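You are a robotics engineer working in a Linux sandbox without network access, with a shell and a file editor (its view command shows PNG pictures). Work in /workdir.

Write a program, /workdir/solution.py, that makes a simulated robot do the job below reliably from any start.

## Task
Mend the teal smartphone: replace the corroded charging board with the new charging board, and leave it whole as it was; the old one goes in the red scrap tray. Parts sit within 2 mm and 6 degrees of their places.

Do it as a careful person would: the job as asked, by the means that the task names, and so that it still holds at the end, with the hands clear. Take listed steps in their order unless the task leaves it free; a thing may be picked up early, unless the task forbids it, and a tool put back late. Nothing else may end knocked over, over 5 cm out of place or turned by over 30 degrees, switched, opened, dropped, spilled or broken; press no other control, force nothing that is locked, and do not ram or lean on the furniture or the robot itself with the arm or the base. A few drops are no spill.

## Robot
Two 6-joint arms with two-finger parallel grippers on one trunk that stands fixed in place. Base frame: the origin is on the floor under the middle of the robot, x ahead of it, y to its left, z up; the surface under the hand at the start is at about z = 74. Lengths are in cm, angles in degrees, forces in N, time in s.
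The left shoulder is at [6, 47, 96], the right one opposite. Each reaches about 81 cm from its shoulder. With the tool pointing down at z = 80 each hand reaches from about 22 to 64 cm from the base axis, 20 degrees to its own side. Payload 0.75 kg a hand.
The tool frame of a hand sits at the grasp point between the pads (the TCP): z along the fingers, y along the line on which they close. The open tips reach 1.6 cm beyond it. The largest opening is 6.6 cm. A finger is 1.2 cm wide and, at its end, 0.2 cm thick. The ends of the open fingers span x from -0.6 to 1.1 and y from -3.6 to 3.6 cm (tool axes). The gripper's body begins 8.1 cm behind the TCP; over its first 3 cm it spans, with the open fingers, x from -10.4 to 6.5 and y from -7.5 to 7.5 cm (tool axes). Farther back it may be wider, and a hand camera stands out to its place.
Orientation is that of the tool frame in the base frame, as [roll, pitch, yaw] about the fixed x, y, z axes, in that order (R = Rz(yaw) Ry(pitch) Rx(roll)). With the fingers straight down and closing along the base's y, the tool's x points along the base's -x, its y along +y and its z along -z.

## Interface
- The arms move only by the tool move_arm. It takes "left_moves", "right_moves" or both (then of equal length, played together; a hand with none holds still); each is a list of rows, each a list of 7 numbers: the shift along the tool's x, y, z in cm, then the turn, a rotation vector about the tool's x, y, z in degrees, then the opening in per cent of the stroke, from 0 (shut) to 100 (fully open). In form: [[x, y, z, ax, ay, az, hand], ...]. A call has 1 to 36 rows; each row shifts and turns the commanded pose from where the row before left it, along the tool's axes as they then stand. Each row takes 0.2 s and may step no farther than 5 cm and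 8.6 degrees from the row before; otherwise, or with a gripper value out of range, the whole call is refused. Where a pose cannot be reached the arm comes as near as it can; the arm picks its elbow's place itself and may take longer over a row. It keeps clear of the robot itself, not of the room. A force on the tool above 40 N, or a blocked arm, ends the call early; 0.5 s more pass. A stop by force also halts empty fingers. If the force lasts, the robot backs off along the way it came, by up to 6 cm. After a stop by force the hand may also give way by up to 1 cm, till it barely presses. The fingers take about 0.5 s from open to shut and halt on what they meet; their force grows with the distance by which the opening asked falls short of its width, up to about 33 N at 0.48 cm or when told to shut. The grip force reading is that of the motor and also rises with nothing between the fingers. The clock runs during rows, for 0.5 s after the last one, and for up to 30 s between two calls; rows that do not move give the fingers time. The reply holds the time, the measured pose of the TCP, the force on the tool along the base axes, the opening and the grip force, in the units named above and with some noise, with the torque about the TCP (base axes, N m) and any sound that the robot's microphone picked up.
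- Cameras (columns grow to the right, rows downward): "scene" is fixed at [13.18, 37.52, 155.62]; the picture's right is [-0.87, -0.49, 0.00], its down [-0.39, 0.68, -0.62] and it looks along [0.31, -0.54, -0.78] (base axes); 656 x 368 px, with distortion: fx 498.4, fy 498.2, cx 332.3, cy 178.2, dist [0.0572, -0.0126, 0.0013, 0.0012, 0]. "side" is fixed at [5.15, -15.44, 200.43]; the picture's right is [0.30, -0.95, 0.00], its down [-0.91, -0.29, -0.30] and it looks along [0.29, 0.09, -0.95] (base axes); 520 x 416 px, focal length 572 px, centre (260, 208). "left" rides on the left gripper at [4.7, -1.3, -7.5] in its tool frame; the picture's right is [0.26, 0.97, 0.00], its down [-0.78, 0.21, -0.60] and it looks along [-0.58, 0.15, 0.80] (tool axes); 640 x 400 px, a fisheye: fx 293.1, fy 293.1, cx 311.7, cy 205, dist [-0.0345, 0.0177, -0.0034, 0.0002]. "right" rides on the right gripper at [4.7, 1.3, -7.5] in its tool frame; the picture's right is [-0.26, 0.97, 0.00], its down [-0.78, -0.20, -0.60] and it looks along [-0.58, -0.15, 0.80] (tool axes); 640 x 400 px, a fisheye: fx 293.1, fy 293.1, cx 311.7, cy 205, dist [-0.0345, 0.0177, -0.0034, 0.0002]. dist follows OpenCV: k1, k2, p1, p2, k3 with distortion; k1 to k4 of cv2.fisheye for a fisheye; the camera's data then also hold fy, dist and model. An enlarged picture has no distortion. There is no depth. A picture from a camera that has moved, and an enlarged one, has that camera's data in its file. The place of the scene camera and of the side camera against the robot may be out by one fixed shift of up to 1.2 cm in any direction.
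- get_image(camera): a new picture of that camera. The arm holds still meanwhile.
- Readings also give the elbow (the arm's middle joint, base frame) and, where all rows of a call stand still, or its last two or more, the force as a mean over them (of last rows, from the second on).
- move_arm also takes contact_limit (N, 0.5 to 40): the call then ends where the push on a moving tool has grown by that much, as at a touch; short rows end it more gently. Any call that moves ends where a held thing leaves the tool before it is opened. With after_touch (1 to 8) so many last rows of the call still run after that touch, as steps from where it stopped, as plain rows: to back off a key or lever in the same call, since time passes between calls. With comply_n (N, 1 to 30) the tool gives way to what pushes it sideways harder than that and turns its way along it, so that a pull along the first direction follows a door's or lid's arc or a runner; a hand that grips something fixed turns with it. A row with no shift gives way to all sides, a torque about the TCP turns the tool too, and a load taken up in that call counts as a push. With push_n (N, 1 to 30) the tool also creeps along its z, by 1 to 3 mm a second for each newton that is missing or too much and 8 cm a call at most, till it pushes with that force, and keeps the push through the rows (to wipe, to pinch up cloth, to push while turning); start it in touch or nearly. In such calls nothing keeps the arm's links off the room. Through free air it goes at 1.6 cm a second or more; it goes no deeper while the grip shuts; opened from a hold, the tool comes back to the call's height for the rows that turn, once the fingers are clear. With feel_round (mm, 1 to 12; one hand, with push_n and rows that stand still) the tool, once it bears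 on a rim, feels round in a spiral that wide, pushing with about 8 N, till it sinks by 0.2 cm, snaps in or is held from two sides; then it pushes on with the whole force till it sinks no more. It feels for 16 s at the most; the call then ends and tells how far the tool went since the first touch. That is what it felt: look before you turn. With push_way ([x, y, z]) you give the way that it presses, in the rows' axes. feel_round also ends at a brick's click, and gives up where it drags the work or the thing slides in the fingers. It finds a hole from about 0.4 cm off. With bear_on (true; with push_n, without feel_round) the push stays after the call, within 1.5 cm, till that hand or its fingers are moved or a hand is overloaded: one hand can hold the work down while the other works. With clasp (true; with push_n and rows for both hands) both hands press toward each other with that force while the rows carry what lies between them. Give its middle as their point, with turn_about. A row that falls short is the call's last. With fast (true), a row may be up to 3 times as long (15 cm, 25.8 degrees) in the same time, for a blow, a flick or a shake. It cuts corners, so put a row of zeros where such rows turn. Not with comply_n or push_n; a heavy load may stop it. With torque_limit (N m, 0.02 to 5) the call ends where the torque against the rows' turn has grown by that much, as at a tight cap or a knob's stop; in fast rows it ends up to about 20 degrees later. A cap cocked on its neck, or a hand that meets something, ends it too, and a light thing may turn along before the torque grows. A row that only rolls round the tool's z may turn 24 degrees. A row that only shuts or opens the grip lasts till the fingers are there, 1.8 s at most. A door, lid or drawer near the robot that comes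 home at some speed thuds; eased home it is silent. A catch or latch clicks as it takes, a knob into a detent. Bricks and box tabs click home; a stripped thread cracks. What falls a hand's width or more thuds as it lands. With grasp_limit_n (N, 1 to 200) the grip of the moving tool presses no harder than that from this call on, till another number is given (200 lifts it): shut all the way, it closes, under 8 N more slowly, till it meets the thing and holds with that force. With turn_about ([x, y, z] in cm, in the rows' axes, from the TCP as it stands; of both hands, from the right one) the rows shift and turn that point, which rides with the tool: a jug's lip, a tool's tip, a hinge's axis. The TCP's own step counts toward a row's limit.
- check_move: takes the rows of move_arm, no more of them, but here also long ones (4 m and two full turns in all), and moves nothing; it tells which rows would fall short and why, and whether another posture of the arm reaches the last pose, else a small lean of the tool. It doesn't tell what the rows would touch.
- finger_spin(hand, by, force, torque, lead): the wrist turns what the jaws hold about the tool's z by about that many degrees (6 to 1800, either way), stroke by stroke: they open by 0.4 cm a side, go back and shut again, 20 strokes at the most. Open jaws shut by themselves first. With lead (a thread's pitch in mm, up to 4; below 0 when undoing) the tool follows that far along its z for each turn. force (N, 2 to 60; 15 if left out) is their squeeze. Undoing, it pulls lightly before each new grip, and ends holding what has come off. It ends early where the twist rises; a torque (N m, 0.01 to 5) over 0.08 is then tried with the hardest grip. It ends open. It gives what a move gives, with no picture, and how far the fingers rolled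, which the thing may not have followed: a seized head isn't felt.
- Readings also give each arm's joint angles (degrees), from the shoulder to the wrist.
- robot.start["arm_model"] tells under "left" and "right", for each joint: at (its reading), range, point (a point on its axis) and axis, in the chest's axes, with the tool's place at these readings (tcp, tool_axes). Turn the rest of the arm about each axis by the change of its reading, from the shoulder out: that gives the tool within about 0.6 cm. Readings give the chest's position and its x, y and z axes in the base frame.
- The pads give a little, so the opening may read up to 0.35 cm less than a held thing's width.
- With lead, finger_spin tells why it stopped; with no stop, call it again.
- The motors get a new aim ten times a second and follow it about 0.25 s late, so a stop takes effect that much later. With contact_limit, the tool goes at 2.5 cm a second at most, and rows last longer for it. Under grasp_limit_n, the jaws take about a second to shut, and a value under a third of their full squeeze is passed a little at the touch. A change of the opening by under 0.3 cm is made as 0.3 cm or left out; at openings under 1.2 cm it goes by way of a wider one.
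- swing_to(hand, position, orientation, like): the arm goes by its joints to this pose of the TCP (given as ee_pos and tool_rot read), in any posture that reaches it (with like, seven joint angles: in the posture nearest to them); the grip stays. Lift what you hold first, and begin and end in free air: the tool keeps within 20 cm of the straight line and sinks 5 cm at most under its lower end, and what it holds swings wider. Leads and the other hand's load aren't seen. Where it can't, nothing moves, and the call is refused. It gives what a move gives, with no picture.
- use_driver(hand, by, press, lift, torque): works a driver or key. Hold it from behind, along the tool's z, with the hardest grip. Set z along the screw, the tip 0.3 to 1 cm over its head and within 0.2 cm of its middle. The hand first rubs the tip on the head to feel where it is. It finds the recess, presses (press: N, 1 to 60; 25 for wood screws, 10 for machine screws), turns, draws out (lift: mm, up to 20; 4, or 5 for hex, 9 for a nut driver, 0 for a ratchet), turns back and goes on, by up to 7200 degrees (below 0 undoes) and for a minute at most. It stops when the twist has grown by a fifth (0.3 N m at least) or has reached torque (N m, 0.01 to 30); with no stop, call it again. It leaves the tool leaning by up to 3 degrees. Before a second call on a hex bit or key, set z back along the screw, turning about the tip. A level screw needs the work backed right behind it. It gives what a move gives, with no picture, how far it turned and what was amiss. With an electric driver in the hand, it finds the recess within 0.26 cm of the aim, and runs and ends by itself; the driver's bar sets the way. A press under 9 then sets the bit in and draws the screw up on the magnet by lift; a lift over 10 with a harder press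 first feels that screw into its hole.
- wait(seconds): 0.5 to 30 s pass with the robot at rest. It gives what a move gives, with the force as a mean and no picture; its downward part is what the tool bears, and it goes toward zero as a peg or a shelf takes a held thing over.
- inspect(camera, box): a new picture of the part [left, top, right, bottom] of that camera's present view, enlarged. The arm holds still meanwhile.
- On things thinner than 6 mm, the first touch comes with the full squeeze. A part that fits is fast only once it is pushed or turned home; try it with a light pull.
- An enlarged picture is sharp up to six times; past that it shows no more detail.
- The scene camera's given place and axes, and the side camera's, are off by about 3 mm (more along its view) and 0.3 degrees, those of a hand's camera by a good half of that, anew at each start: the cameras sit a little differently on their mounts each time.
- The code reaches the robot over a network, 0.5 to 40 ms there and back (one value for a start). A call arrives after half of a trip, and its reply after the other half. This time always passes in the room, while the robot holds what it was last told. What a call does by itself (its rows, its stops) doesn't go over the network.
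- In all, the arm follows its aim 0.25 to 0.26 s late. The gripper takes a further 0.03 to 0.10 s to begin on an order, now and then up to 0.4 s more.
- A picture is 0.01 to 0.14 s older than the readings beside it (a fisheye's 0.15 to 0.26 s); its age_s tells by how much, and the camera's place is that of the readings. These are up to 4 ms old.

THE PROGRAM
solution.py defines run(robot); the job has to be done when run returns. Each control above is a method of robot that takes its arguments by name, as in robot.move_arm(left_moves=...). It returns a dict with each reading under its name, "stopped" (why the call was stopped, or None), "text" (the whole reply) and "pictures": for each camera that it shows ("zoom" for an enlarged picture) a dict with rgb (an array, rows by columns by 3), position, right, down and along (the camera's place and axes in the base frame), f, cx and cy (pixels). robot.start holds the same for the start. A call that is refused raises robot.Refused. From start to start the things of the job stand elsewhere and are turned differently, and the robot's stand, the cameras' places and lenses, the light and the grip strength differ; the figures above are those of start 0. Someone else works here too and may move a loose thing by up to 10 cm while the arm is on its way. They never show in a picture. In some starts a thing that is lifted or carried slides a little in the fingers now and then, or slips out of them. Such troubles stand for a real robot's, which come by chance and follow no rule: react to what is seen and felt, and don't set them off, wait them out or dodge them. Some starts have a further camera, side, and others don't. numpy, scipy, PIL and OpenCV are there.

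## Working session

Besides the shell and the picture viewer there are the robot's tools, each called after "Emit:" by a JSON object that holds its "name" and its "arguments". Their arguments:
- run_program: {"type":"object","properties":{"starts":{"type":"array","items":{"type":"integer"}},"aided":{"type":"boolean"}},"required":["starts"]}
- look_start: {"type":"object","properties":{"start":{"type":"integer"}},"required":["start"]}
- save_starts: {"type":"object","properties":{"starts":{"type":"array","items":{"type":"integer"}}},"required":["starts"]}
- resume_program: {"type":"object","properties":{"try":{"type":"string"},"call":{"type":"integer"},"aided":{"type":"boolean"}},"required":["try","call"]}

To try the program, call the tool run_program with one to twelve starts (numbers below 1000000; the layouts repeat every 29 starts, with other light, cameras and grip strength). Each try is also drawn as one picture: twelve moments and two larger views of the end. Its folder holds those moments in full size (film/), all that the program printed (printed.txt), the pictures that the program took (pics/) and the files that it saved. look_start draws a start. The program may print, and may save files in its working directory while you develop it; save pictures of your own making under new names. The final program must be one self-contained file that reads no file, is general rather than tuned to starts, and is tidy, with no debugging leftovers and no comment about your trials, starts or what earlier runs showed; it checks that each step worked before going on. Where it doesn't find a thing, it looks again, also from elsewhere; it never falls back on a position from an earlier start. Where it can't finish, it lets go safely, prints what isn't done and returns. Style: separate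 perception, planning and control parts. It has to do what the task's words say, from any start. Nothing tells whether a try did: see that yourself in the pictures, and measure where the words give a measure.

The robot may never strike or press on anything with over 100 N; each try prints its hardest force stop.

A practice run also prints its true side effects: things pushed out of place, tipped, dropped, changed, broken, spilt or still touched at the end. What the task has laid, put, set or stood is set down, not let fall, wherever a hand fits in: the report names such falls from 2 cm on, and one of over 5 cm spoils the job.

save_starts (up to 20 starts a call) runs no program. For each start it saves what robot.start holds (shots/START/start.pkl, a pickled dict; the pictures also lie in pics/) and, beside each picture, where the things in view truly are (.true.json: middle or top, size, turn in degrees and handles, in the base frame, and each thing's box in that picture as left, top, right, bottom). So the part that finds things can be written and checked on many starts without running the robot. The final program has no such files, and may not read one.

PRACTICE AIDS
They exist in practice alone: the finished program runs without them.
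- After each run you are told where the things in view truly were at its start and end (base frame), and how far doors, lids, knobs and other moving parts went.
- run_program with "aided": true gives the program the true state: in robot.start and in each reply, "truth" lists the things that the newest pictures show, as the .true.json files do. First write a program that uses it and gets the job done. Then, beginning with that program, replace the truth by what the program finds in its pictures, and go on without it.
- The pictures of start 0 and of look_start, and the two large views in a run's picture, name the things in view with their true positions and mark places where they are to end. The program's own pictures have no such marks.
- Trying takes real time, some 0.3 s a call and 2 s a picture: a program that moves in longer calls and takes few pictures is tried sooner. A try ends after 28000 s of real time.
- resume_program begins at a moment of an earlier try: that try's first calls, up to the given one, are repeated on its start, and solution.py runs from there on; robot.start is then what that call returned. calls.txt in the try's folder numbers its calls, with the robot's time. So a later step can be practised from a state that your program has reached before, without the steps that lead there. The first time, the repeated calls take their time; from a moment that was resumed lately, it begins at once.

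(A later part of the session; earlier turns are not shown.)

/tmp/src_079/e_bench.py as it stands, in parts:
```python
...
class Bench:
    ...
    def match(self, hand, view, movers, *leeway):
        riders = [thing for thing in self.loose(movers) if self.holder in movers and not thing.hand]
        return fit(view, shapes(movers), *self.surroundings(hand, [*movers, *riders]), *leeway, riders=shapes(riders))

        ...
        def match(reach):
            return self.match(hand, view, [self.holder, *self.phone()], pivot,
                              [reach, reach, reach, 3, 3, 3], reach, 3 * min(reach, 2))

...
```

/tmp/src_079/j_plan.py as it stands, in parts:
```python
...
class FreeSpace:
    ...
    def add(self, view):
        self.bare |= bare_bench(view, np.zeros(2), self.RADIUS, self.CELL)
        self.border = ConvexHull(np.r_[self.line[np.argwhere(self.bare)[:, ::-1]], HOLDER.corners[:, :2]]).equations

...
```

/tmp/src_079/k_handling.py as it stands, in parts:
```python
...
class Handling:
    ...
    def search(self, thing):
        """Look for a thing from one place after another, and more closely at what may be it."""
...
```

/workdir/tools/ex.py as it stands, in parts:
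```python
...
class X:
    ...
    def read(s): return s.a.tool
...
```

View /workdir/view/a.png

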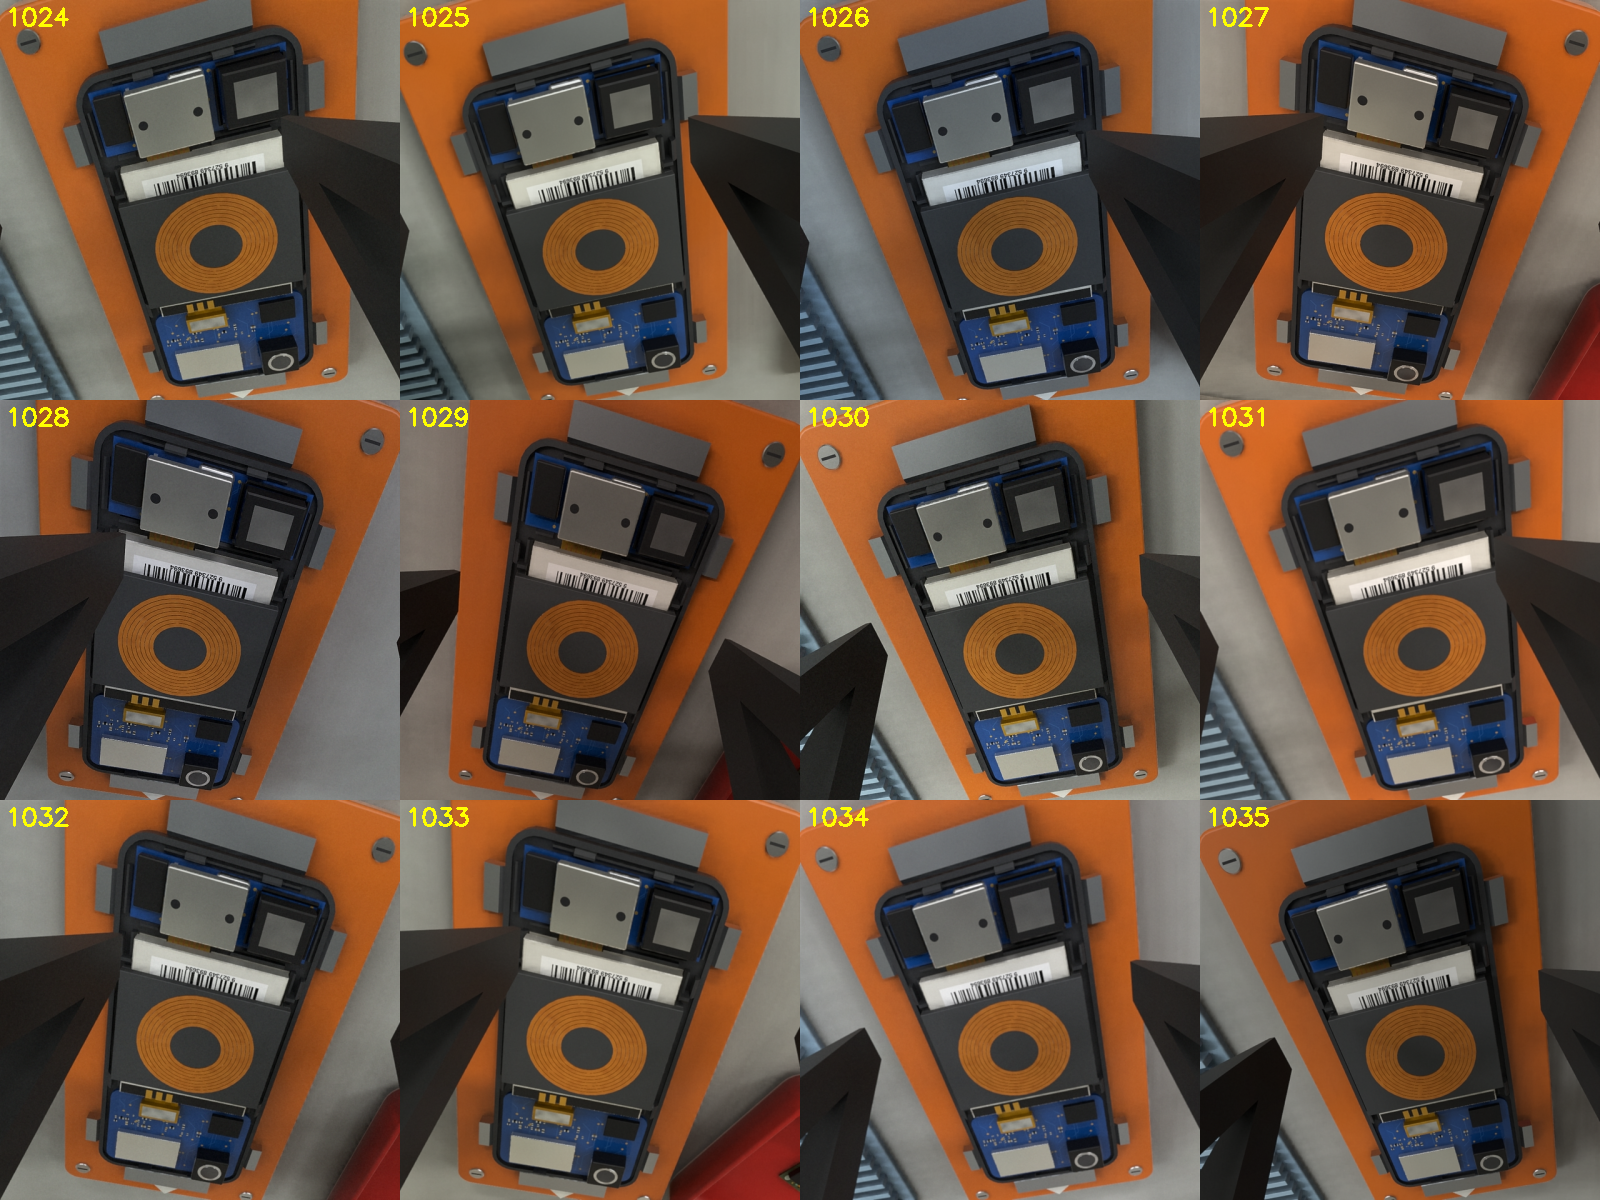

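```bash
cd /workdir && python3 - <<'EOF'
import glob,re,collections
flips=collections.defaultdict(list);slips=collections.Counter();nat=collections.Counter()
for f in sorted(glob.glob('runs/0*_start*/out.txt')):
    run=f.split('/')[1];seen=set();t=open(f).read();cur=None
    for line in t.split('\n'):
        m=re.search(r'===== \d+ (.*?) call',line)
        if m: cur=m.group(1)
        if 'TROUBLE' in line and ('left the tool' in line or 'slipped' in line): nat[cur.split()[-1] if 'corroded' not in cur else 'old']+=1
        if 'TROUBLE INJECTED' in line: slips[line.split()[-1]]+=1
        if '   T ' in line:
            for p in line.split('   T ')[1].split('|'):
                m=re.match(r'\s*(\w+) \S+ y\S+ t(\S+)',p)
                if m and float(m.group(2))>60 and m.group(1) not in seen:
                    seen.add(m.group(1));flips[m.group(1)].append((run,m.group(2)))
print('natural',nat);print('injected',slips)
for k,v in flips.items(): print(k,len(v),v[:14])
EOF
grep -n "TUMBLED_GUARD" -B2 -A10 src/c_models.py | head -80; cat src/j_plan.py
```

```text
natural Counter({'guard': 11, 'battery': 8, 'cable': 6, 'coil': 4, 'old': 3, 'loudspeaker': 2, 'board': 1})
injected Counter({'board': 15, 'guard': 15, 'cover': 14, 'cable': 12, 'coil': 11, 'loudspeaker': 11, 'battery': 11})
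guard 22 [('041_start2007', '180'), ('053_start2047', '90'), ('053_start2048', '90'), ('053_start2053', '180'), ('054_start2058', '90'), ('055_start2070', '180'), ('058_start2070', '180'), ('059_start2073', '180'), ('061_start2073', '180'), ('062_start2058', '90'), ('065_start2079', '180'), ('065_start2080', '180'), ('065_start2081', '180'), ('065_start2082', '180')]
battery 2 [('046_start2027', '172'), ('046_start2028', '155')]
old 4 [('046_start2027', '180'), ('053_start2047', '180'), ('053_start2048', '176'), ('053_start2051', '156')]
new 1 [('046_start2029', '176')]
spk 3 [('053_start2050', '90'), ('053_start2051', '180'), ('053_start2053', '180')]
cable 2 [('053_start2050', '180'), ('053_start2051', '162')]
78-CLOSED_PHONE, PHONE_IN_HOLDER = Body(SHELL + COVER.solids), Body(HOLDER.solids + SHELL + COVER.solids)
79-OLD_BOARD, NEW_BOARD = board((50, 58, 30), (110, 85, 65)), board(BLUE, STEEL)
80:TUMBLED_GUARD = [blank(GUARD, 0, 0)] + [blank(GUARD, slope, spin) for slope in (53, 90) for spin in (0, 90)]
81-FINGERS = {sign: finger(sign) for sign in (-1, 1)}
82-
83-
# ----------------------------------------------------------------------------- planning

def overreach(hand, tip):
    """By how much a pose lies beyond a hand's easy reach, or too near to the trunk."""
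    return max(hand.stretch(tip) - REACH, 1.5 * (0.6 - hand.arm.chain.room(hand.tool_for(tip))))


def easiest_lean(hand, tips, leans=LEANS):
    """The least lean with which a hand reaches all the poses tips(lean) at ease, and by how much it overreaches."""
    best = 0, np.inf
    for lean in leans:
        if best[1] <= np.interp(abs(lean), [15, 20, 25], [-0.7, 0.3, 2.0]):
            break
        excess = max((overreach(hand, tip) for tip in tips(lean)), default=-REACH)
        if excess < best[1] - 0.3:
            best = lean, excess
    return best


def lean_for(hand, grip, places, leans=LEANS):
    return easiest_lean(hand, lambda lean: [place @ grip.hold(lean) for place in places], leans)


def openings(bench, part, grip):
    """By how much more than its width the fingers may open round a part, at what cost, and with which leans."""
    if part.seated:
        return [(part.play, 0.0, LEANS)]
    tips = apply(part.place @ grip.hold(0), [(0, sign * (grip.width / 2 + 0.8), 0) for sign in (-1, 1)])
    ways, unfooted = [], (bench.ground(tips, None) < tips[:, 2] - 0.8).all() and not part.over_holder
    for play, cost in ((part.play if part.over_holder else 1.4, 0.0), (0.8, 1.0), (0.5, 4.0)):
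        points = np.concatenate([apply(part.place, grip.cover(min(play, STROKE - grip.width), lean, (0, 0.7, 1.4, 2.1)))
                                 for lean in grip.leans])
        ground = bench.ground(points, part)
        overlaps = ((ground - points[:, 2]) * (ground > BENCH)).reshape(len(grip.leans), -1).max(1)
        ways.append((play, cost + 5 * unfooted, np.compress(overlaps < 0.05, grip.leans)))
        if (overlaps < 0.05).all():
            return ways
    return ways + [(0.5, 12 + 10 * overlaps.min(), np.compress(overlaps < overlaps.min() + 0.1, grip.leans))]


def grip_plan(bench, part, hands, takers, goals):
    """The cost of taking a part so that one of the takers brings it to the goals, and (hand, grip, lean, play)."""
    best = np.inf, None
    for grip in part.grips[:1] if part.seated else part.grips:
        for (play, cost, leans), hand, direct in itertools.product(openings(bench, part, grip), hands, (True, False)):
            cost += 5 * grip.misses * (not part.seated) + 3 * (hand is not hands[0]) + 6 * (not direct)
            suits = grip.last_lean if part.tumbled else grip is part.grips[0] and hand in takers
            if cost < best[0] and (suits or not direct):
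                lean, excess = lean_for(hand, grip, [part.place, *goals] if direct else [part.place], leans)
                cost += abs(lean - grip.leans[0]) / 20 + 2 * max(excess, 0) + 6 * max(excess - 1.5, 0)
                if cost < best[0] and excess < 3:
                    best = cost, (hand, grip, lean, play)
    return best


def drag_plan(bench, space, part, hands):
    """For a part that cannot be gripped as it lies: a hand, the pose of its shut tips on it, and a freeing shift."""
    free, grip = space.without(part, bench.known()), part.grips[0]
    points = grid_over(footprint(part, part.place, 0.2))
    top = apply(part.place, [*part.body.middle[:2], part.body.high[2]])
    shifts = [turn([0, 0, heading]) @ [length, 0, 0] for length in (3, 5, 7, 9) for heading in range(0, 360, 30)]
    for shift in sorted(shifts, key=lambda shift: np.linalg.norm(shift) + 60 * space.clutter(free, points + shift)):
        after, beyond = pose(shift) @ part.place, pose(1.2 * shift) @ part.place
        if any(lean_for(hand, grip, [beyond])[1] < 0.3 and hand.stretch(after @ grip.hold(0)) < np.inf
               for hand in hands):
            to_rim = shift / np.abs(2 * shift @ part.place[:3, :3] / (part.body.high - part.body.low)).max()
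            for share, lean, hand, yaw in itertools.product((0, 0.5), (0, -15, 15, -30, 30, 45), hands, (0, 45, -45)):
                tip = Grip(top + share * to_rim, yaw, 0).hold(lean)
                if all(hand.stretch(pose(way) @ tip) < REACH + 1 for way in ([-0.5, 0, 0], [0, 0, 2], shift)):
                    return hand, tip, shift
    return None


def vantage(hand, point, height, rotation=attitude()):
    """A pose in reach from which the camera looks down on a point, or on the bench as near to it as can be."""
    tip = pose([*point[:2], height], rotation)
    chain = hand.arm.chain
    for _ in range(40):
        tip[:3, 3] += hand.base[:3, 0] * max(0.0, 0.5 - chain.room(hand.tool_for(tip)))
        if chain.stretch(hand.tool_for(tip)) < REACH:
            break
        toward = (apply(hand.base, chain.shoulder) - tip[:3, 3]) * [1, 1, 0]
        tip[:3, 3] += toward / np.linalg.norm(toward)
    return tip


def side_views(hand, point):
    """Poses from which to look at a point from different sides: the present side first, then the easiest."""
    def station(yaw):
        return vantage(hand, point - turn([0, 0, yaw]) @ [2.5, 0, 0], 3.2, attitude(yaw))

    def effort(yaw):
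        return hand.stretch(station(yaw)) + 10 * np.linalg.norm((station(yaw)[:3, 3] - point)[:2])

    present = 90 * round(wrap(yaw_of(hand.tip) + 180) / 90)
    easiest = min((-90, 90), key=effort)
    yaws = (present, 0, -present) if present else (0, easiest, -easiest)
    return [station(yaw) for yaw in yaws if effort(yaw) < np.inf]


def lookouts(hands, space, near, height, stances):
    """Hands with poses from which to look over the bench, round a point first, and the middle of what each adds."""
    def inset(spots):
        """Counts in the strip before the trunk, which lies in too deep a shadow to be on the map."""
        return np.maximum(space.inset(spots), space.inset(spots + [7, 0]))

    points = np.array(list(itertools.product(np.arange(-36, 22, 2.0), np.arange(-34, 35, 2.0), [BENCH])))
    points = points[inset(points[:, :2]) > -2]
    distance = np.linalg.norm(points[:, :2] - near[:2], axis=1)
    weights = np.exp(-distance ** 2 / 18) + 0.2 * (distance < 12) + 0.004
    stations = []
    for hand, x, y, (yaw, lean) in itertools.product(hands, range(-30, 13, 3), range(-28, 29, 4), stances):
        tip, chain = pose([x, y, height], attitude(yaw, lean)), hand.arm.chain
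        if chain.stretch(hand.tool_for(tip)) < REACH and chain.room(hand.tool_for(tip)) > 0.5 and inset(tip[:2, 3]) > 3:
            local = apply(inverse(tip @ inverse(TIP) @ hand.mount), points)
            seen = hand.lens.holds(hand.lens.project(local), 30)
            seen &= in_sight(hand.mount, OPEN_FINGERS, apply(hand.mount, local))
            quality = seen * np.clip((32 - np.linalg.norm(local, axis=1)) / 14, 0, 1)
            ease = (1.0 if hand is hands[0] else 0.4) * (1.0 if (yaw, lean) == stances[0] else 0.8)
            stations.append((hand, tip, quality, ease))
    for _ in range(12):
        ranked = sorted(stations, key=lambda station: -station[3] * weights @ station[2])
        for hand, tip, quality, _ in ranked:
            if hand.stretch(tip) < np.inf:
                yield hand, tip, np.average(points[:, :2], 0, weights * quality + 1e-12)
                weights = weights * (1 - 0.9 * quality)
                break


def grid_over(outline):
    """Points on the bench top that fill a rectangle."""
    along, across = (share.reshape(-1, 1) for share in np.meshgrid(*[np.linspace(0, 1, 12)] * 2))
    points = outline[0] + along * (outline[1] - outline[0]) + across * (outline[3] - outline[0])
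    return np.c_[points, np.full(len(points), BENCH)]


def sidelong(hand, part, tip, outline, space):
    """A pose near a given one from which the camera sees most of a rectangle on the bench, past the held part."""
    points, best = grid_over(outline), (-np.inf, tip)
    for back in (-4, -2, 0, 2, 4):
        for side in (-8, -5, 0, 5, 8):
            option = pose(turn([0, 0, yaw_of(tip) + 180]) @ [back, side, 0]) @ tip
            motion = option @ inverse(hand.tip)
            camera = motion @ hand.camera
            scene = [(body, motion @ place) for body, place in [(part.body, part.pose), *hand.fingers()]]
            seen = in_sight(camera, scene, points) & hand.lens.holds(hand.lens.project(apply(inverse(camera), points)))
            score = seen.mean() - 0.01 * np.hypot(back, side)
            over_bench = space.inset(option[:2, 3]) > min(5, space.inset(tip[:2, 3]))
            if score > best[0] and over_bench and hand.stretch(option) < REACH + 1:
                best = score, option
    return best[1]


def footprint(part, place, margin):
    """The outline, on the bench, of a part with the fingers opened on it."""
    points = np.r_[part.corners(), part.grip.cover(1.0), part.grips[0].cover(1.0)]
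    (x0, y0), (x1, y1) = points.min(0)[:2] - margin, points.max(0)[:2] + margin
    return apply(place, [(x0, y0, 0), (x1, y0, 0), (x1, y1, 0), (x0, y1, 0)])[:, :2]


def on_bench(part, spot, yaw, level=BENCH):
    return pose([*spot, level], yaw=yaw) @ pose(-np.r_[part.body.middle[:2], part.body.low[2]])


class FreeSpace:
    """A map of the bench top that was seen to be bare, with the places set aside for parts."""

    RADIUS, CELL = 36.0, 0.25

    def __init__(self):
        self.line = np.arange(-int(self.RADIUS / self.CELL), int(self.RADIUS / self.CELL) + 1) * self.CELL
        self.bare = np.zeros((len(self.line),) * 2, bool)
        self.blocked = np.zeros(self.bare.shape, np.uint8)
        self.spots, self.border = {}, np.zeros((1, 3))

    def add(self, view):
        self.bare |= bare_bench(view, np.zeros(2), self.RADIUS, self.CELL)
        self.border = ConvexHull(np.r_[self.line[np.argwhere(self.bare)[:, ::-1]], HOLDER.corners[:, :2]]).equations

    def inset(self, points):
        """How far points are, at least, from the edge of the bench."""
        return -(points @ self.border[:, :2].T + self.border[:, 2]).max(-1)

    def block(self, points):
        """Note that something lies on these points."""
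        for cell in np.rint(points[:, :2] / self.CELL + len(self.line) // 2).astype(int).tolist():
            cv2.circle(self.blocked, cell, 4, 1, -1)

    def paint(self, mask, outline, origin, value):
        cv2.fillConvexPoly(mask, cv2.convexHull(np.rint(outline / self.CELL + origin).astype(np.int32)), value)

    def without(self, part, things):
        """The cells that a part may cover."""
        free = cv2.erode(self.bare.astype(np.uint8) & ~self.blocked, np.ones((3, 3)), borderValue=0)
        outlines = [footprint(other, place, 0.3) for other, place in self.spots.items() if other is not part]
        outlines += [apply(thing.pose, thing.corners(1.0))[:, :2] for thing in things
                     if thing is not part and not thing.hand]
        for outline in outlines:
            self.paint(free, outline, len(free) // 2, 0)
        return free

    def clutter(self, free, points):
        """The share of some points that do not lie in free cells."""
        column, row = np.clip(np.rint(points[:, :2] / self.CELL).astype(int) + len(free) // 2, 0, len(free) - 1).T
        return 1 - free[row, column].mean()

    def find(self, part, things, reachers, near, margin):
        """A pose on the bare bench for a part, close to a point and in reach of each (hand, hold)."""
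        taken, options = 1.0 - self.without(part, things).astype(np.float32), []
        spots = np.stack(np.meshgrid(self.line, self.line), -1)
        remoteness = np.linalg.norm(spots - near[:2], axis=2) + 1.5 * np.maximum(6 - self.inset(spots), 0)
        for heading in (0, 90, -90):
            yaw = heading - part.grips[0].yaw
            place, stamp = on_bench(part, (0, 0), yaw), np.zeros((81, 81), np.uint8)
            self.paint(stamp, footprint(part, place, margin), 40, 1)
            cost = remoteness + abs(heading) / 15
            cost[cv2.filter2D(taken, -1, stamp.astype(np.float32), borderType=cv2.BORDER_REPLICATE) > 0.5] = np.inf
            for hand, hold in reachers:
                chain, tool = hand.arm.chain, hand.tool_for(place @ hold)
                offset = hand.base[:3, :3] @ (apply(tool, chain.wrist) - chain.shoulder)
                stretch = np.hypot(np.linalg.norm(spots + offset[:2], axis=2), offset[2])
                room = chain.room(tool) + spots @ hand.base[:2, 0]
                cost += 4 * np.maximum(stretch - (REACH - 2), 0)
                cost += np.maximum(2 - room, 0) if part.wide else 2 * np.maximum(6 - room, 0)
                cost[(stretch > REACH + 1) | (stretch < 28) | (room < 0.2)] = np.inf
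            while cost.min() < np.inf:
                spot = spots.reshape(-1, 2)[cost.argmin()]
                place = on_bench(part, spot, yaw)
                if all(hand.stretch(place @ hold) < np.inf for hand, hold in reachers):
                    options.append((cost.min(), place))
                    break
                cost[np.linalg.norm(spots - spot, axis=2) < 2] = np.inf
        return min(options, key=lambda option: option[0])[1] if options else None


def tray_plan(tray, part, hands):
    """The hand, the place in the tray and the lean of the fingers with which a part is best laid there."""
    grip = part.grips[0]
    fingers = [(x, y, -2.6) for x in (-1.3, 1.3) for y in np.array([-1, 1]) * (grip.width / 2 + 2.0)]
    options = []
    for x, y, yaw in itertools.product(np.arange(-4, 4.1), np.arange(-2, 2.1), range(-90, 91, 30)):
        place = on_bench(part, apply(tray.place, [x, y, 0])[:2], yaw, BENCH + 0.4)
        for lean in range(0, 41, 10):
            tip = place @ grip.hold(lean)
            outline = apply(inverse(tray.place), np.r_[apply(place, part.base()), apply(tip, fingers)])
            if (np.abs(outline[:, :2]) < TRAY.high[:2] - 0.9).all():
                for hand in hands:
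                    excess = max(hand.arm.chain.stretch(hand.tool_for(raised(tip, 2))) - REACH, 0)
                    cost = 0.5 * np.hypot(x, y) + abs(yaw) / 60 + (lean / 10) ** 2 + 5 * excess
                    options.append((cost + 8 * (hand is not hands[0]), hand, place, lean))
    for _, hand, place, lean in sorted(options, key=lambda option: option[0]):
        if hand.stretch(place @ grip.hold(lean)) < REACH + 2:
            return hand, place, lean
    raise Trouble("the scrap tray is out of reach")
```

```bash
cd /workdir && cat src/b_solid.py && sed -n 1,34p src/c_models.py && sed -n 48,82p src/c_models.py && grep -n "^def likeness" -A42 src/d_vision.py
```

```text
# ----------------------------------------------------------------------------- shapes

class Solid:
    """A convex solid with the edges by which it can be found.  Seen at a slant, its sides take on their sheen."""

    def __init__(self, corners, colour, edges=(), side=None, sheen=None):
        planes = ConvexHull(corners).equations
        self.planes = planes[np.unique(planes.round(5), axis=0, return_index=True)[1]]
        self.corners = np.asarray(corners, float)
        self.colour = np.array(colour, float)
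        self.side = 0.7 * self.colour if side is None else np.array(side, float)
        self.sheen = self.side if sheen is None else np.array(sheen, float)
        self.edges = list(edges)


def prism(outline, z0, z1, colour, sharp=True, **options):
    low = np.c_[outline, np.full(len(outline), z0)]
    top = np.c_[outline, np.full(len(outline), z1)]
    rings = [top, low] if z1 - z0 > 0.08 else [top]
    edges = [(ring[i - 1], ring[i]) for ring in rings for i in range(len(ring))]
    return Solid(np.r_[low, top], colour, edges if sharp else (), **options)


def rounded(x0, x1, y0, y1, radius):
    corners = np.array([(x1, y1), (x0, y1), (x0, y0), (x1, y0)], float)
    if not radius:
        return corners
    signs = np.array([(1, 1), (-1, 1), (-1, -1), (1, -1)])
    return np.array([c - radius * s + radius * np.array([np.cos(a), np.sin(a)])
                     for k, (c, s) in enumerate(zip(corners, signs))
                     for a in np.radians(90 * k + np.arange(0, 91, 22.5))])


def box(x0, x1, y0, y1, z0, z1, colour, radius=0.0, **options):
    return prism(rounded(x0, x1, y0, y1, radius), z0, z1, colour, **options)


def wall(length, width, radius, thickness, z0, z1, colour, **options):
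    """A closed wall with rounded corners about the origin, as a list of solids."""
    outer, inner = (rounded(d - length / 2, length / 2 - d, d - width / 2, width / 2 - d, radius - d)
                    for d in (0, thickness))
    pieces = [prism(np.array([outer[i - 1], outer[i], inner[i], inner[i - 1]]), z0, z1, colour, **options)
              for i in range(len(outer))]
    for piece in pieces:
        piece.edges = piece.edges[1::2]
    return pieces


def disc(x, y, radius, z0, z1, colour, **options):
    angles = np.radians(np.arange(0, 360, 18))
    return prism(np.c_[x + radius * np.cos(angles), y + radius * np.sin(angles)], z0, z1, colour, **options)


class Body:
    """A rigid thing made of solids.  Edges that should show less contrast than faintest are not looked for.

    One with a slope is the bare outline of a plate that has tumbled: it lies on its face, leans, or stands on an edge.
    """

    def __init__(self, solids, spacing=0.1, grey=False, faintest=0.55, slope=None):
        self.solids, self.grey, self.faintest, self.slope = solids, grey, faintest, slope
        self.corners = np.concatenate([s.corners for s in solids])
        self.low, self.high = self.corners.min(0), self.corners.max(0)
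        self.middle = (self.low + self.high) / 2
        self.middles = np.array([(s.corners.min(0) + s.corners.max(0)) / 2 for s in solids])
        self.radii = np.array([np.linalg.norm(s.corners - m, axis=1).max() for s, m in zip(solids, self.middles)])
        points, tangents = [np.zeros((0, 3))], [np.zeros((0, 3))]
        for solid in solids:
            for a, b in solid.edges:
                length = np.linalg.norm(b - a)
                count = max(1, int(length / spacing))
                points.append(a + np.outer((np.arange(count) + 0.5) / count, b - a))
                tangents.append(np.tile((b - a) / length, (count, 1)))
        self.points, self.tangents = np.concatenate(points), np.concatenate(tangents)

    def cast(self, origin, rays):
        """How far each unit ray goes till it meets the body, and the colour there."""
        depth, colour = np.full(len(rays), np.inf), np.zeros((len(rays), 3))
        offsets = self.middles - origin
        near = (offsets ** 2).sum(1)[:, None] - (offsets @ rays.T) ** 2 < self.radii[:, None] ** 2
        for solid, candidates in zip(self.solids, near):
            index = np.flatnonzero(candidates)
            if not len(index):
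                continue
            rate = rays[index] @ solid.planes[:, :3].T
            reach = -(solid.planes[:, :3] @ origin + solid.planes[:, 3]) / np.where(rate == 0, 1e-12, rate)
            entries = np.where(rate < 0, reach, -np.inf)
            enter, leave = entries.max(1), np.where(rate >= 0, reach, np.inf).min(1)
            hit = (enter < leave) & (enter > 0) & (enter < depth[index])
            face = entries[hit].argmax(1)
            side = solid.side + (1 + rate[hit, face, None]) ** 2 * (solid.sheen - solid.side)
            depth[index[hit]] = enter[hit]
            colour[index[hit]] = np.where(solid.planes[face, 2:3] > 0.5, solid.colour, side)
        return depth, colour


# Levels count from the top of the phone's holder, whose middle is the origin of the frame that the job is done in.
BENCH, PEDESTAL, BENCH_ABOVE_FLOOR = -1.4, -0.6, 74.0
BENCH_GREY = np.array([140.0, 138.0, 135.0])
ORANGE, TEAL, STEEL, BLACK = (175, 82, 28), (35, 100, 100), (150, 150, 150), (25, 25, 25)
DARK, SLATE, BLUE, AMBER, COPPER = (40, 40, 43), (52, 52, 54), (20, 50, 115), (130, 90, 10), (135, 75, 22)
PAD_GREY, STOP_GREY, WHITE, FINGER_GREY = (88, 84, 78), (95, 95, 97), (180, 175, 170), (35, 33, 32)
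GOLD, PAD_BLUE, GROOVE, RED = (130, 90, 25), (116, 133, 150), (48, 60, 75), (125, 22, 22)

STOPS = [(x - 0.6, x + 0.6, y - 0.2, y + 0.2) for x in (-4.6, 4.6) for y in (-3.24, 3.24)]
STOPS += [(x - 0.4, x + 0.4, -1.8, 1.8) for x in (-6.85, 6.85)]
LININGS = [(x - 0.6, x + 0.6, y - 0.07, y + 0.07) for x in (-4.6, 4.6) for y in (-2.97, 2.97)]
LININGS += [(x - 0.075, x + 0.075, -1.8, 1.8) for x in (-6.375, 6.375)]
HOLDER = Body([box(-8.2, 8.2, -4.39, 4.39, -1.4, 0, ORANGE, radius=0.58)]
              + [disc(x, y, 0.29, 0, 0.1, (120, 118, 115)) for x in (-7.42, 7.42) for y in (-3.61, 3.61)]
              + [box(*stop, 0, 0.44, STOP_GREY, side=(45, 45, 45), sheen=ORANGE) for stop in STOPS]
              + [box(*lining, 0, 0.44, BLACK, sharp=False) for lining in LININGS])
COVER = Body([box(-6.3, 6.3, -2.9, 2.9, 0.46, 1.38, TEAL, radius=0.78, side=(40, 70, 70), sheen=(125, 125, 125)),
              disc(4.97, 1.55, 0.7, 1.38, 1.42, BLACK), box(4.67, 5.29, 0.09, 0.5, 1.38, 1.39, WHITE)])
SHELL = ([box(-6.2, 6.2, -2.8, 2.8, 0, 0.3, (30, 30, 32), radius=0.68, sharp=False)]
         + wall(12.6, 5.8, 0.78, 0.15, 0, 0.5, DARK, side=BLACK))
FRAME = Body(SHELL
             + [box(2.25, 5.92, -2.6, 2.6, 0.3, 0.47, BLUE, radius=0.4), box(4.1, 5.61, -2.2, 0.2, 0.47, 0.7, STEEL),
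                box(2.4, 3.3, 1.1, 2.3, 0.47, 0.65, BLACK), box(4.3, 5.6, 0.91, 2.19, 0.47, 1.13, BLACK),
                disc(4.97, 1.55, 0.47, 1.13, 1.14, STEEL), disc(4.97, 1.55, 0.36, 1.13, 1.145, BLACK),
                box(-3.7, 1.9, -0.15, 2.2, 0.3, 0.4, PAD_GREY), box(-3.7, 1.9, -2.2, -1.45, 0.3, 0.4, PAD_GREY)])
COIL = Body([box(-2.8, 1.2, -2.5, 2.5, 0.6, 1.15, SLATE), disc(-0.8, 0, 1.845, 1.15, 1.16, COPPER),
             disc(-0.8, 0, 0.8, 1.15, 1.165, SLATE)])
BATTERY = Body([box(-3.7, 1.9, -2.2, 2.2, 0.4, 0.9, WHITE), box(1.45, 1.86, -2.16, 2.16, 0.9, 0.91, BLACK)]
               + [box(x0, x1, -1.5, 1.5, 0.9, 0.901, share * np.array(WHITE), sharp=False)
                  for x0, x1, share in ((-3.17, -2.6, 0.6), (-2.2, -1.4, 0.85), (-1.05, 0.1, 0.8), (0.57, 1.03, 0.55))],
               faintest=0.35)
GUARD = Body([box(-5.85, -4.15, -1.55, 0.45, 0.8, 1.2, (120, 120, 120), side=(110, 110, 110))]
             + [disc(-5, y, 0.12, 1.2, 1.205, BLACK) for y in (-1.25, 0.15)], grey=True)
SPEAKER = Body([box(-5.7, -4.3, 0.8, 2.3, 0.45, 1.14, BLACK),

def board(colour, shell):
    socket = [(-5.865, -5.725, 0.775, 2.325), (-4.275, -4.135, 0.775, 2.325),
              (-5.725, -4.275, 0.635, 0.775), (-5.725, -4.275, 2.325, 2.465)]
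    return Body([box(-5.9, -4.1, -2.5, 2.5, 0.3, 0.45, colour), box(-5.79, -4.52, -2.39, -1.66, 0.45, 0.78, BLACK),
                 box(-5.9, -5.18, -0.44, 0.44, 0.45, 0.74, shell, radius=0.1),
                 box(-4.8, -4.3, -1.4, -0.2, 0.44, 0.46, GOLD)]
                + [box(*piece, 0.45, 0.55, BLACK) for piece in socket])


def blank(body, slope, spin):
    """A grey plate of a body's size without its marks, spun about its normal and then raised at its end toward x."""
    signs = np.array(list(itertools.product((-0.5, 0.5), repeat=3)))
    corners = signs * (body.high - body.low) @ (turn([0, -slope, 0]) @ turn([0, 0, spin])).T
    corners += np.r_[body.middle[:2], body.low[2] - corners[:, 2].min()]
    edges = [(corners[a], corners[a + b]) for a in range(8) for b in (1, 2, 4) if not a & b]
    return Body([Solid(corners, (152, 152, 152), edges, (126, 126, 126))], faintest=0.05, slope=slope)


def finger(sign):
    """One finger in the tool frame, with the gripping edge of its tip at y = 0."""
    blade = np.array([(0.89, 0, 1.6), (0.89, 0.18, 1.6), (-0.1, 0, 1.57), (-0.1, 0.18, 1.57),
                      (1.88, 0.53, -3.4), (1.88, 2.41, -3.4), (-1.88, 0.5, -3.4), (-1.88, 2.41, -3.4)]) * [1, sign, 1]
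    edges = [(blade[a], blade[b]) for a, b in ((0, 1), (0, 2), (1, 5), (2, 6), (0, 4))]
    profile = [(1.9 + 1.1 * np.cos(a), -5.3 + 1.1 * np.sin(a)) for a in np.radians(range(0, 360, 30))]
    profile += [(1.9, -3.4), (-1.9, -3.4), (-2.6, -5.5), (-2.6, -8.0), (2.6, -8.0)]
    knuckle = np.array([(x, sign * y, z) for x, z in profile for y in (0.55, 3.0)])
    return Body([Solid(blade, FINGER_GREY, edges, FINGER_GREY), Solid(knuckle, FINGER_GREY, (), FINGER_GREY)], 0.04)


CLOSED_PHONE, PHONE_IN_HOLDER = Body(SHELL + COVER.solids), Body(HOLDER.solids + SHELL + COVER.solids)
OLD_BOARD, NEW_BOARD = board((50, 58, 30), (110, 85, 65)), board(BLUE, STEEL)
TUMBLED_GUARD = [blank(GUARD, 0, 0)] + [blank(GUARD, slope, spin) for slope in (53, 90) for spin in (0, 90)]
FINGERS = {sign: finger(sign) for sign in (-1, 1)}

291:def likeness(view, body, place, others=(), vague=(), margin=None):
292-    """How well the colours on and round a body agree with a view, beyond what the other bodies explain; 1 at most.
293-
294-    For a body that is as grey as the bench, the marks on it may count alone.
295-    """
296-    if margin is None:
297-        margins = [max(0.3, 0.2 * (body.high - body.low)[:2].min())] + [-0.12] * body.grey
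298-        return max(likeness(view, body, place, others, vague, margin) for margin in margins)
299-    x, y = (np.linspace(body.low[k] - margin, body.high[k] + margin, 70) for k in (0, 1))
300-    camera = inverse(view.pose)
301-    grid = np.stack([*np.meshgrid(x, y), np.full((70, 70), body.high[2])], -1).reshape(-1, 3)
302-    pixels = view.project(apply(camera @ place, grid))
303-    scene, rays = [(b, camera @ p) for b, p in [(body, place), *others, *vague]], view.rays(pixels)
304-    _, colours, which = cast(scene, rays)
305-    seen = view.holds(pixels) & (which <= len(others))
306-    if (seen & (which == 0)).sum() < 400:
307-        return 0.0
308-    if body.slope is not None:
309-        outlined = fit(view, [(body, place)], others, vague, place, [0.01] * 6, 0.1).support
310-        return outlined * plainness(tone(view.sample(pixels))[seen & (which == 0)])
311-    shown, drawn, bare = tone(view.sample(pixels))[seen], tone(colours[seen]), tone(cast(scene[1:], rays[seen])[1])
312-
313-    def agreement(tones, share):
314-        a, b = unshaded(tones - tones.mean(0), share), unshaded(shown - shown.mean(0), share)
315-        return max(float(2 * (a * b).sum() / ((a ** 2).sum() + (b ** 2).sum())), 0.0)
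316-
317-    return max((agreement(drawn, share) - agreement(bare, share)) / (1 - 0.7 * agreement(bare, share))
318-               for share in (0.5, 0.15))
319-
320-
321-def half_turned(body, place):
322-    return place @ pose(body.middle, yaw=180) @ pose(-body.middle)
323-
324-
325-def bare_bench(view, middle, radius, cell):
326-    """Which cells of a square about the holder this view shows as empty bench top."""
327-    tones, seen = from_above(view, BENCH, middle, radius, cell)
328-    tones = cv2.GaussianBlur(tones, (0, 0), 1.0)
329-    steep = np.sqrt(sum((np.gradient(tones, cell, axis=k) ** 2).sum(2) for k in (0, 1)))
330-    colourless = np.ptp(tones - np.median(tones[seen], 0), axis=2) < 0.25 if seen.any() else seen
331-    count, labels = cv2.connectedComponents((seen & colourless & (steep < 0.12)).astype(np.uint8), connectivity=4)
332-    line = (np.arange(len(tones)) - len(tones) // 2) * cell
333-    outside = np.maximum(np.abs(line + middle[0])[None] - HOLDER.high[0],
```

```bash
cd /workdir && cat tools/dv.py; cat tools/hook_flip.py; cat runs/072_start1020/pics/645_zoom.json; grep -n "^def likely_places" -A45 src/d_vision.py; grep -n "^class View" -A40 src/*.py | cut -d- -f3- | head -60
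```

```text
import sys,glob,os,json,pickle
sys.path.insert(0,'/workdir/tools')
from util import load,last,mont
for f in sorted(glob.glob('/workdir/src/[a-y]_*.py')): exec(compile(open(f).read(),f,'exec'))
np.set_printoptions(precision=3,suppress=True,linewidth=200)
def overlay(view,scene,targets,vague=(),gain=1.0,scale=1.0):
    im=(255*(view.rgb[...,::-1]/255.)**(1/gain)).astype(np.uint8).copy()
    if scale!=1: im=cv2.resize(im,None,fx=scale,fy=scale,interpolation=cv2.INTER_CUBIC)
    e=Edges(view,scene,targets,np.eye(4),0.05,limit=4000,vague=vague)
    if e.count:
        pl,s=e.nearest(np.zeros(e.count),1.0)
        for p,a,b in zip(e.pixels,pl,s):
            cv2.circle(im,tuple(int(round(x)) for x in ((p+0.5)*scale-0.5)*16),16,(0,255,0) if abs(a)<1.5 and b>0.3 else (0,0,255),-1,cv2.LINE_AA,4)
    return im
def top(view,frame,z,xr,yr,s=60,grid=1.0,gain=1.0):
    xs=np.arange(xr[0],xr[1],1/s);ys=np.arange(yr[1],yr[0],-1/s)
    X,Y=np.meshgrid(xs,ys);P=np.stack([X,Y,np.full_like(X,z)],-1)
    u=view.project(apply(frame,P)).astype(np.float32)
    im=cv2.remap(view.rgb,u[...,0],u[...,1],cv2.INTER_CUBIC)[...,::-1].copy()
    if gain!=1: im=(255*(im/255.)**(1/gain)).astype(np.uint8)
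    if grid:
        o=im.copy()
        gx=np.arange(np.ceil(xr[0]/grid)*grid,xr[1],grid);gy=np.arange(np.ceil(yr[0]/grid)*grid,yr[1],grid)
        for x in gx: k=int(round((x-xr[0])*s)); cv2.line(o,(k,0),(k,im.shape[0]),(0,255,255),1)
        for y in gy: k=int(round((yr[1]-y)*s)); cv2.line(o,(0,k),(im.shape[1],k),(0,255,255),1)
        im=cv2.addWeighted(im,0.75,o,0.25,0)
        for x in gx: cv2.putText(im,f'{x:.3g}' if abs(x)>1e-6 else '0',(int(round((x-xr[0])*s))+1,10),0,0.38,(0,255,255))
        for y in gy: cv2.putText(im,f'{y:.3g}' if abs(y)>1e-6 else '0',(0,int(round((yr[1]-y)*s))-2),0,0.38,(0,255,255))
    return im
def mount0(side):
    s=1 if side=='right' else -1
    R=np.c_[[-0.2555*s,0.9668,0],[-0.776,-0.205*s,-0.5965],[-0.5765,-0.1525*s,0.8026]]
    return pose([4.7,1.3*s,-7.5],Rotation.from_matrix(R).as_matrix())
def fing(mount,gap): return [(FINGERS[s],inverse(mount)@pose([0,s*gap/2,0])) for s in(-1,1)]
def resample(body,like,spacing):
    out=[np.zeros((0,3))]
    for s,t in zip(body.solids,like.solids):
        for (a,b),(c,d) in zip(s.edges,t.edges):
            n=max(1,int(np.linalg.norm(d-c)/spacing)); out.append(a+np.outer((np.arange(n)+0.5)/n,b-a))
    return np.concatenate(out)
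class Lite:
    def __init__(s,solids): s.solids=solids
def adjust(build,P,sig,groups,windows=(4,3,2,1.5,1.2,1.0),spacing=0.1,verbose=True,pose_spread=(1,1,1,5,5,5)):
    """build(P)->dict name->solids.  groups: dicts views, frame, movers [(name,pose)], others, vague, (spread,prior)"""
    P=dict(P);P0=dict(P);names=[n for n in P if sig.get(n,sig.get('*',0))>0];n=len(names)
    for g in groups: g.setdefault('prior',g['frame'].copy())
    for w in windows:
        B={k:Body(v,spacing) for k,v in build(P).items()}
        D={k:np.zeros((len(b.points),3,n)) for k,b in B.items()}
        for i,nm in enumerate(names):
            Q=dict(P);Q[nm]+=1e-3
            for k,v in build(Q).items(): D[k][:,:,i]=(resample(Lite(v),B[k],spacing)-B[k].points)*1e3
        N=n+6*len(groups);H=np.zeros((N,N));b=np.zeros(N);tot=fnd=0;rs=[]
        for i,nm in enumerate(names): k=1/sig.get(nm,sig.get('*'))**2;H[i,i]+=k;b[i]+=k*(P0[nm]-P[nm])
        for gi,g in enumerate(groups):
            ix=np.r_[np.arange(n),n+6*gi+np.arange(6)];k=1/np.array(g.get('spread',pose_spread),float)**2
            H[ix[n:],ix[n:]]+=k;b[ix[n:]]-=k*step_of(inverse(g['prior'])@g['frame'])
            for vi,v in enumerate(g['views']):
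                mv=g['movers'][vi] if isinstance(g['movers'],dict) else g['movers']
                vague=g.get('vague',[]);scene=[(B[m],g['frame']@p) for m,p in mv]+g.get('others',[])+vague
                e=Edges(v,scene,range(len(mv)),g['frame'],3*w/v.focal[0]*12,limit=2500,vague=list(range(len(scene)-len(vague),len(scene))))
                if e.count<5: continue
                sh,J=e.jacobian(g['frame']);pl,st=e.nearest(sh,w);r=pl-sh
                dP=np.concatenate([np.einsum('ij,njk->nik',p[:3,:3],D[m]) for m,p in mv])[e.index]
                A=np.c_[np.einsum('ni,nik->nk',J[:,:3],dP),J];wt=st*np.exp(-0.5*(r/w)**2)*(st>0.2)/(3*w)**2
                H[np.ix_(ix,ix)]+=A.T@(A*wt[:,None]);b[ix]+=A.T@(wt*r);tot+=e.count;ok=(abs(r)<1.5)&(st>0.3);fnd+=ok.sum();rs.append(r[ok])
        d=np.linalg.solve(H,b)
        for i,nm in enumerate(names): P[nm]+=d[i]
        for gi,g in enumerate(groups): g['frame']=g['frame']@nudge(d[n+6*gi:n+6*gi+6])
    sd=np.sqrt(np.diag(np.linalg.inv(H)))
    if verbose:
        print('support',round(fnd/tot,3),tot,'rms',np.concatenate(rs).std().round(3))
        print('; '.join(f'{nm} {P[nm]:.3f}({sd[i]*1000:.0f})' for i,nm in enumerate(names)))
    return P
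def shots(d):
    st,log=pickle.load(open(d+'/log.pkl','rb'))
    fs=sorted(glob.glob(d+'/pics/*zoom.png'));n=sum(1 for l in log if l[0]=='inspect');fs=fs[len(fs)-n:];out=[];k=0
    for i,(nm,a,r) in enumerate(log):
        if nm=='inspect':
            o=dict(file=fs[k],truth={t['name']:t for t in r.get('truth',[])},cam=a['camera']);k+=1
            if i+1<len(log) and log[i+1][0]=='note': o.update(log[i+1][1])
            out.append(o)
    return out
_G=Hand.travel.__globals__;import json
_cfg=json.load(open('/workdir/dev.json'));_V=[None]
def tip_over(self, part, place, tilt):
    sq,ease,back,down,last=_V[0]
    hand, tip = part.hand, self.tip_for(part, place, last-part.lean)
    hand.travel(raised(tip, 1.2), self.cruise(part) + 1.5)
    self.check_grip(part)
    hand.step(raised(tip, 0.25), learn=0.0)
    hand.touch();t0=hand.tip.copy();R=turn([0,0,-yaw_of(tip)])
    def L(n):
        hand.look(apply(hand.tip,[[0,0,0]]));t=DEV['truth']['connector guard'];log(n,R@(hand.tip[:3,3]-t0[:3,3]),hand.arm.force.round(),hand.arm.gap,'tilt',t[1]['tilt'],t[0])
    L('touch')
    if ease: hand.ease()
    hand.grip(0, sq);L('light')
    hand.slide(turn([0, 0, yaw_of(tip)]) @ [back, 0, -down]);L('rolled')
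    self.let_go(hand, part, 1.2)
    part.lost = True
    hand.rise(2.4, pace=0.4);L('end')
def take_out(self,part):
    if part is not self.bench.stack[3]: return _out(self,part)
    if part.seated: _out(self,part)
    while _cfg['variants']:
        _V[0]=_cfg['variants'].pop(0);P('--- variant',_V[0])
        t=DEV['truth']['connector guard'][1]
        if t['tilt']%180>10 and t['tilt']%180<170:
            Repair.tip_over=_tip;part.lost=True;self.search(part);self.take(part,[],[]);self.park(part);self.active.look();t=DEV['truth']['connector guard'][1]
        Repair.tip_over=tip_over
        part.body=TUMBLED_GUARD[0];part.lost=False;part.place=pose(np.r_[(np.array(t['centre'])-DEV['origin'])[:2],-1.2],yaw=t['yaw']+90)@pose(-GUARD.middle)
        self.take(part,[],[]);self.park(part)
_out,_tip=Repair.take_out,Repair.tip_over;Repair.take_out=take_out
{"position": [41.42, -27.29, 87.24], "right": [-0.2759, -0.9576, -0.0821], "down": [-0.8363, 0.1972, 0.5117], "along": [-0.4739, 0.2099, -0.8552], "f": 849.6, "cx": 258.8, "cy": 362.3, "age_s": 0.17}245:def likely_places(view, body, lift, middle, radius, count=4, yaws=None, ground=BENCH_GREY, share=1.0):
246-    """Level poses, the likeliest first, at which a body raised by lift looks like a patch of the view.
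247-
248-    The patch takes in a rim in the ground's colour; with no ground given, only the marks on the body count.
249-    """
250-    size = body.high[:2] - body.low[:2]
251-    cell = max(0.1, np.sqrt(size.prod()) / 28)
252-    rim, ground = (-1, BENCH_GREY) if ground is None else (3, ground)
253-    x, y = (np.arange(-n, n + 1) * cell for n in (size / 2 / cell + rim).astype(int))
254-    rays = np.stack([*np.meshgrid(x, y), np.full((len(y), len(x)), -500.0)], -1).reshape(-1, 3)
255-    rays /= np.linalg.norm(rays, axis=1, keepdims=True)
256-    colours = cast([(body, pose(-body.middle - [0, 0, 500]))], rays, ground)[1].reshape(len(y), len(x), 3)
257-    pattern = cv2.GaussianBlur(tone(colours).astype(np.float32), (0, 0), 0.8)
258-    pattern = unshaded(pattern - pattern.mean((0, 1)), share)
259-    height = 0.75 * body.high[2] + 0.25 * body.low[2] + lift
260-    tones, seen = from_above(view, height, middle, 1.42 * radius + size.max() / 2, cell)
261-    if not seen.any():
262-        return []
263-    tones[~seen] = np.median(tones[seen], 0)
264-    tones = cv2.GaussianBlur(unshaded(tones, share), (0, 0), 0.6)
265-    centre, found = (len(tones) - 1) / 2, []
266-    step = 10 if size.max() < 6 else 6
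267-    for yaw in np.arange(0, 360, step) if yaws is None else yaws:
268-        turned = cv2.warpAffine(tones, cv2.getRotationMatrix2D((centre, centre), float(yaw), 1), tones.shape[:2],
269-                                borderMode=cv2.BORDER_REPLICATE)
270-        spread = (cv2.blur(turned ** 2, (len(x), len(y))) - cv2.blur(turned, (len(x), len(y))) ** 2).sum(2)
271-        match = sum(cv2.filter2D(turned[..., k], -1, pattern[..., k]) for k in range(3)) / (len(x) * len(y))
272-        score = 2 * match / (spread + pattern.var((0, 1)).sum())
273-        for row, column in np.argwhere((score == cv2.dilate(score, np.ones((9, 9)))) & (score > 0.2)):
274-            offset = turn([0, 0, yaw])[:2, :2] @ (np.array([column, row]) - centre) * cell
275-            if np.abs(offset).max() < radius:
276-                found.append((score[row, column], middle[:2] + offset, yaw))
277-    places = []
278-    for _, spot, yaw in sorted(found, key=lambda entry: -entry[0]):
279-        if len(places) < count and all(np.linalg.norm(spot - other) > 0.4 * size.min() or abs(wrap(yaw - turned)) > 50
280-                                       for other, turned in places):
281-            places.append((spot, yaw))
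282-    return [pose([*spot, lift], yaw=yaw) @ pose([*-body.middle[:2], 0]) for spot, yaw in places]
283-
284-
285-def plainness(tones):
286-    """How even and how grey some tones are; 1 at most."""
287-    unevenness, hue = np.ptp(np.percentile(tones.mean(1), [25, 75])), np.percentile(np.ptp(tones, axis=1), 80)
288-    return float(1 - 3 * max(unevenness - 0.12, 0) - 5 * max(hue - 0.2, 0))
289-
290-
src/d_vision.py:3:class View:
    """A picture with its lens.  Points are given in the camera's own frame."""

    def __init__(self, picture):
        self.rgb = picture["rgb"]
        self.height, self.width = self.rgb.shape[:2]
        self.focal = np.array([picture["f"], picture.get("fy", picture["f"])], float)
        self.centre = np.array([picture["cx"], picture["cy"]], float) - 0.5
        self.model, self.dist = picture.get("model"), picture.get("dist")
        axes = np.c_[picture["right"], picture["down"], picture["along"]]
        self.pose = pose(picture["position"], Rotation.from_matrix(axes).as_matrix())
        self.smooth = cv2.GaussianBlur(self.rgb.astype(np.float32), (0, 0), 0.8)

    def bend(self, flat):
        k, r2 = self.dist, (flat ** 2).sum(-1, keepdims=True)
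        x, y = flat[..., :1], flat[..., 1:]
        skew = np.concatenate([2 * k[2] * x * y + k[3] * (r2 + 2 * x * x),
                               k[2] * (r2 + 2 * y * y) + 2 * k[3] * x * y], -1)
        return flat * (1 + r2 * (k[0] + r2 * (k[1] + r2 * k[4]))) + skew

    def stretch(self, angle):
        k, a2 = self.dist, angle ** 2
        return 1 + a2 * (k[0] + a2 * (k[1] + a2 * (k[2] + a2 * k[3])))

    def project(self, points):
        if self.model == "fisheye":
            radius = np.linalg.norm(points[..., :2], axis=-1, keepdims=True) + 1e-12
            angle = np.arctan2(radius, points[..., 2:])
            flat = points[..., :2] / radius * angle * self.stretch(angle)
        else:
            flat = points[..., :2] / np.maximum(points[..., 2:], 1e-3)
            if self.model:
                flat = self.bend(np.clip(flat, -1.5, 1.5))
        return flat * self.focal + self.centre

    def rays(self, pixels):
        flat = (pixels - self.centre) / self.focal
        if self.model == "fisheye":
            angle = radius = np.linalg.norm(flat, axis=-1, keepdims=True) + 1e-12
            for _ in range(5):
                angle = radius / self.stretch(angle)
```

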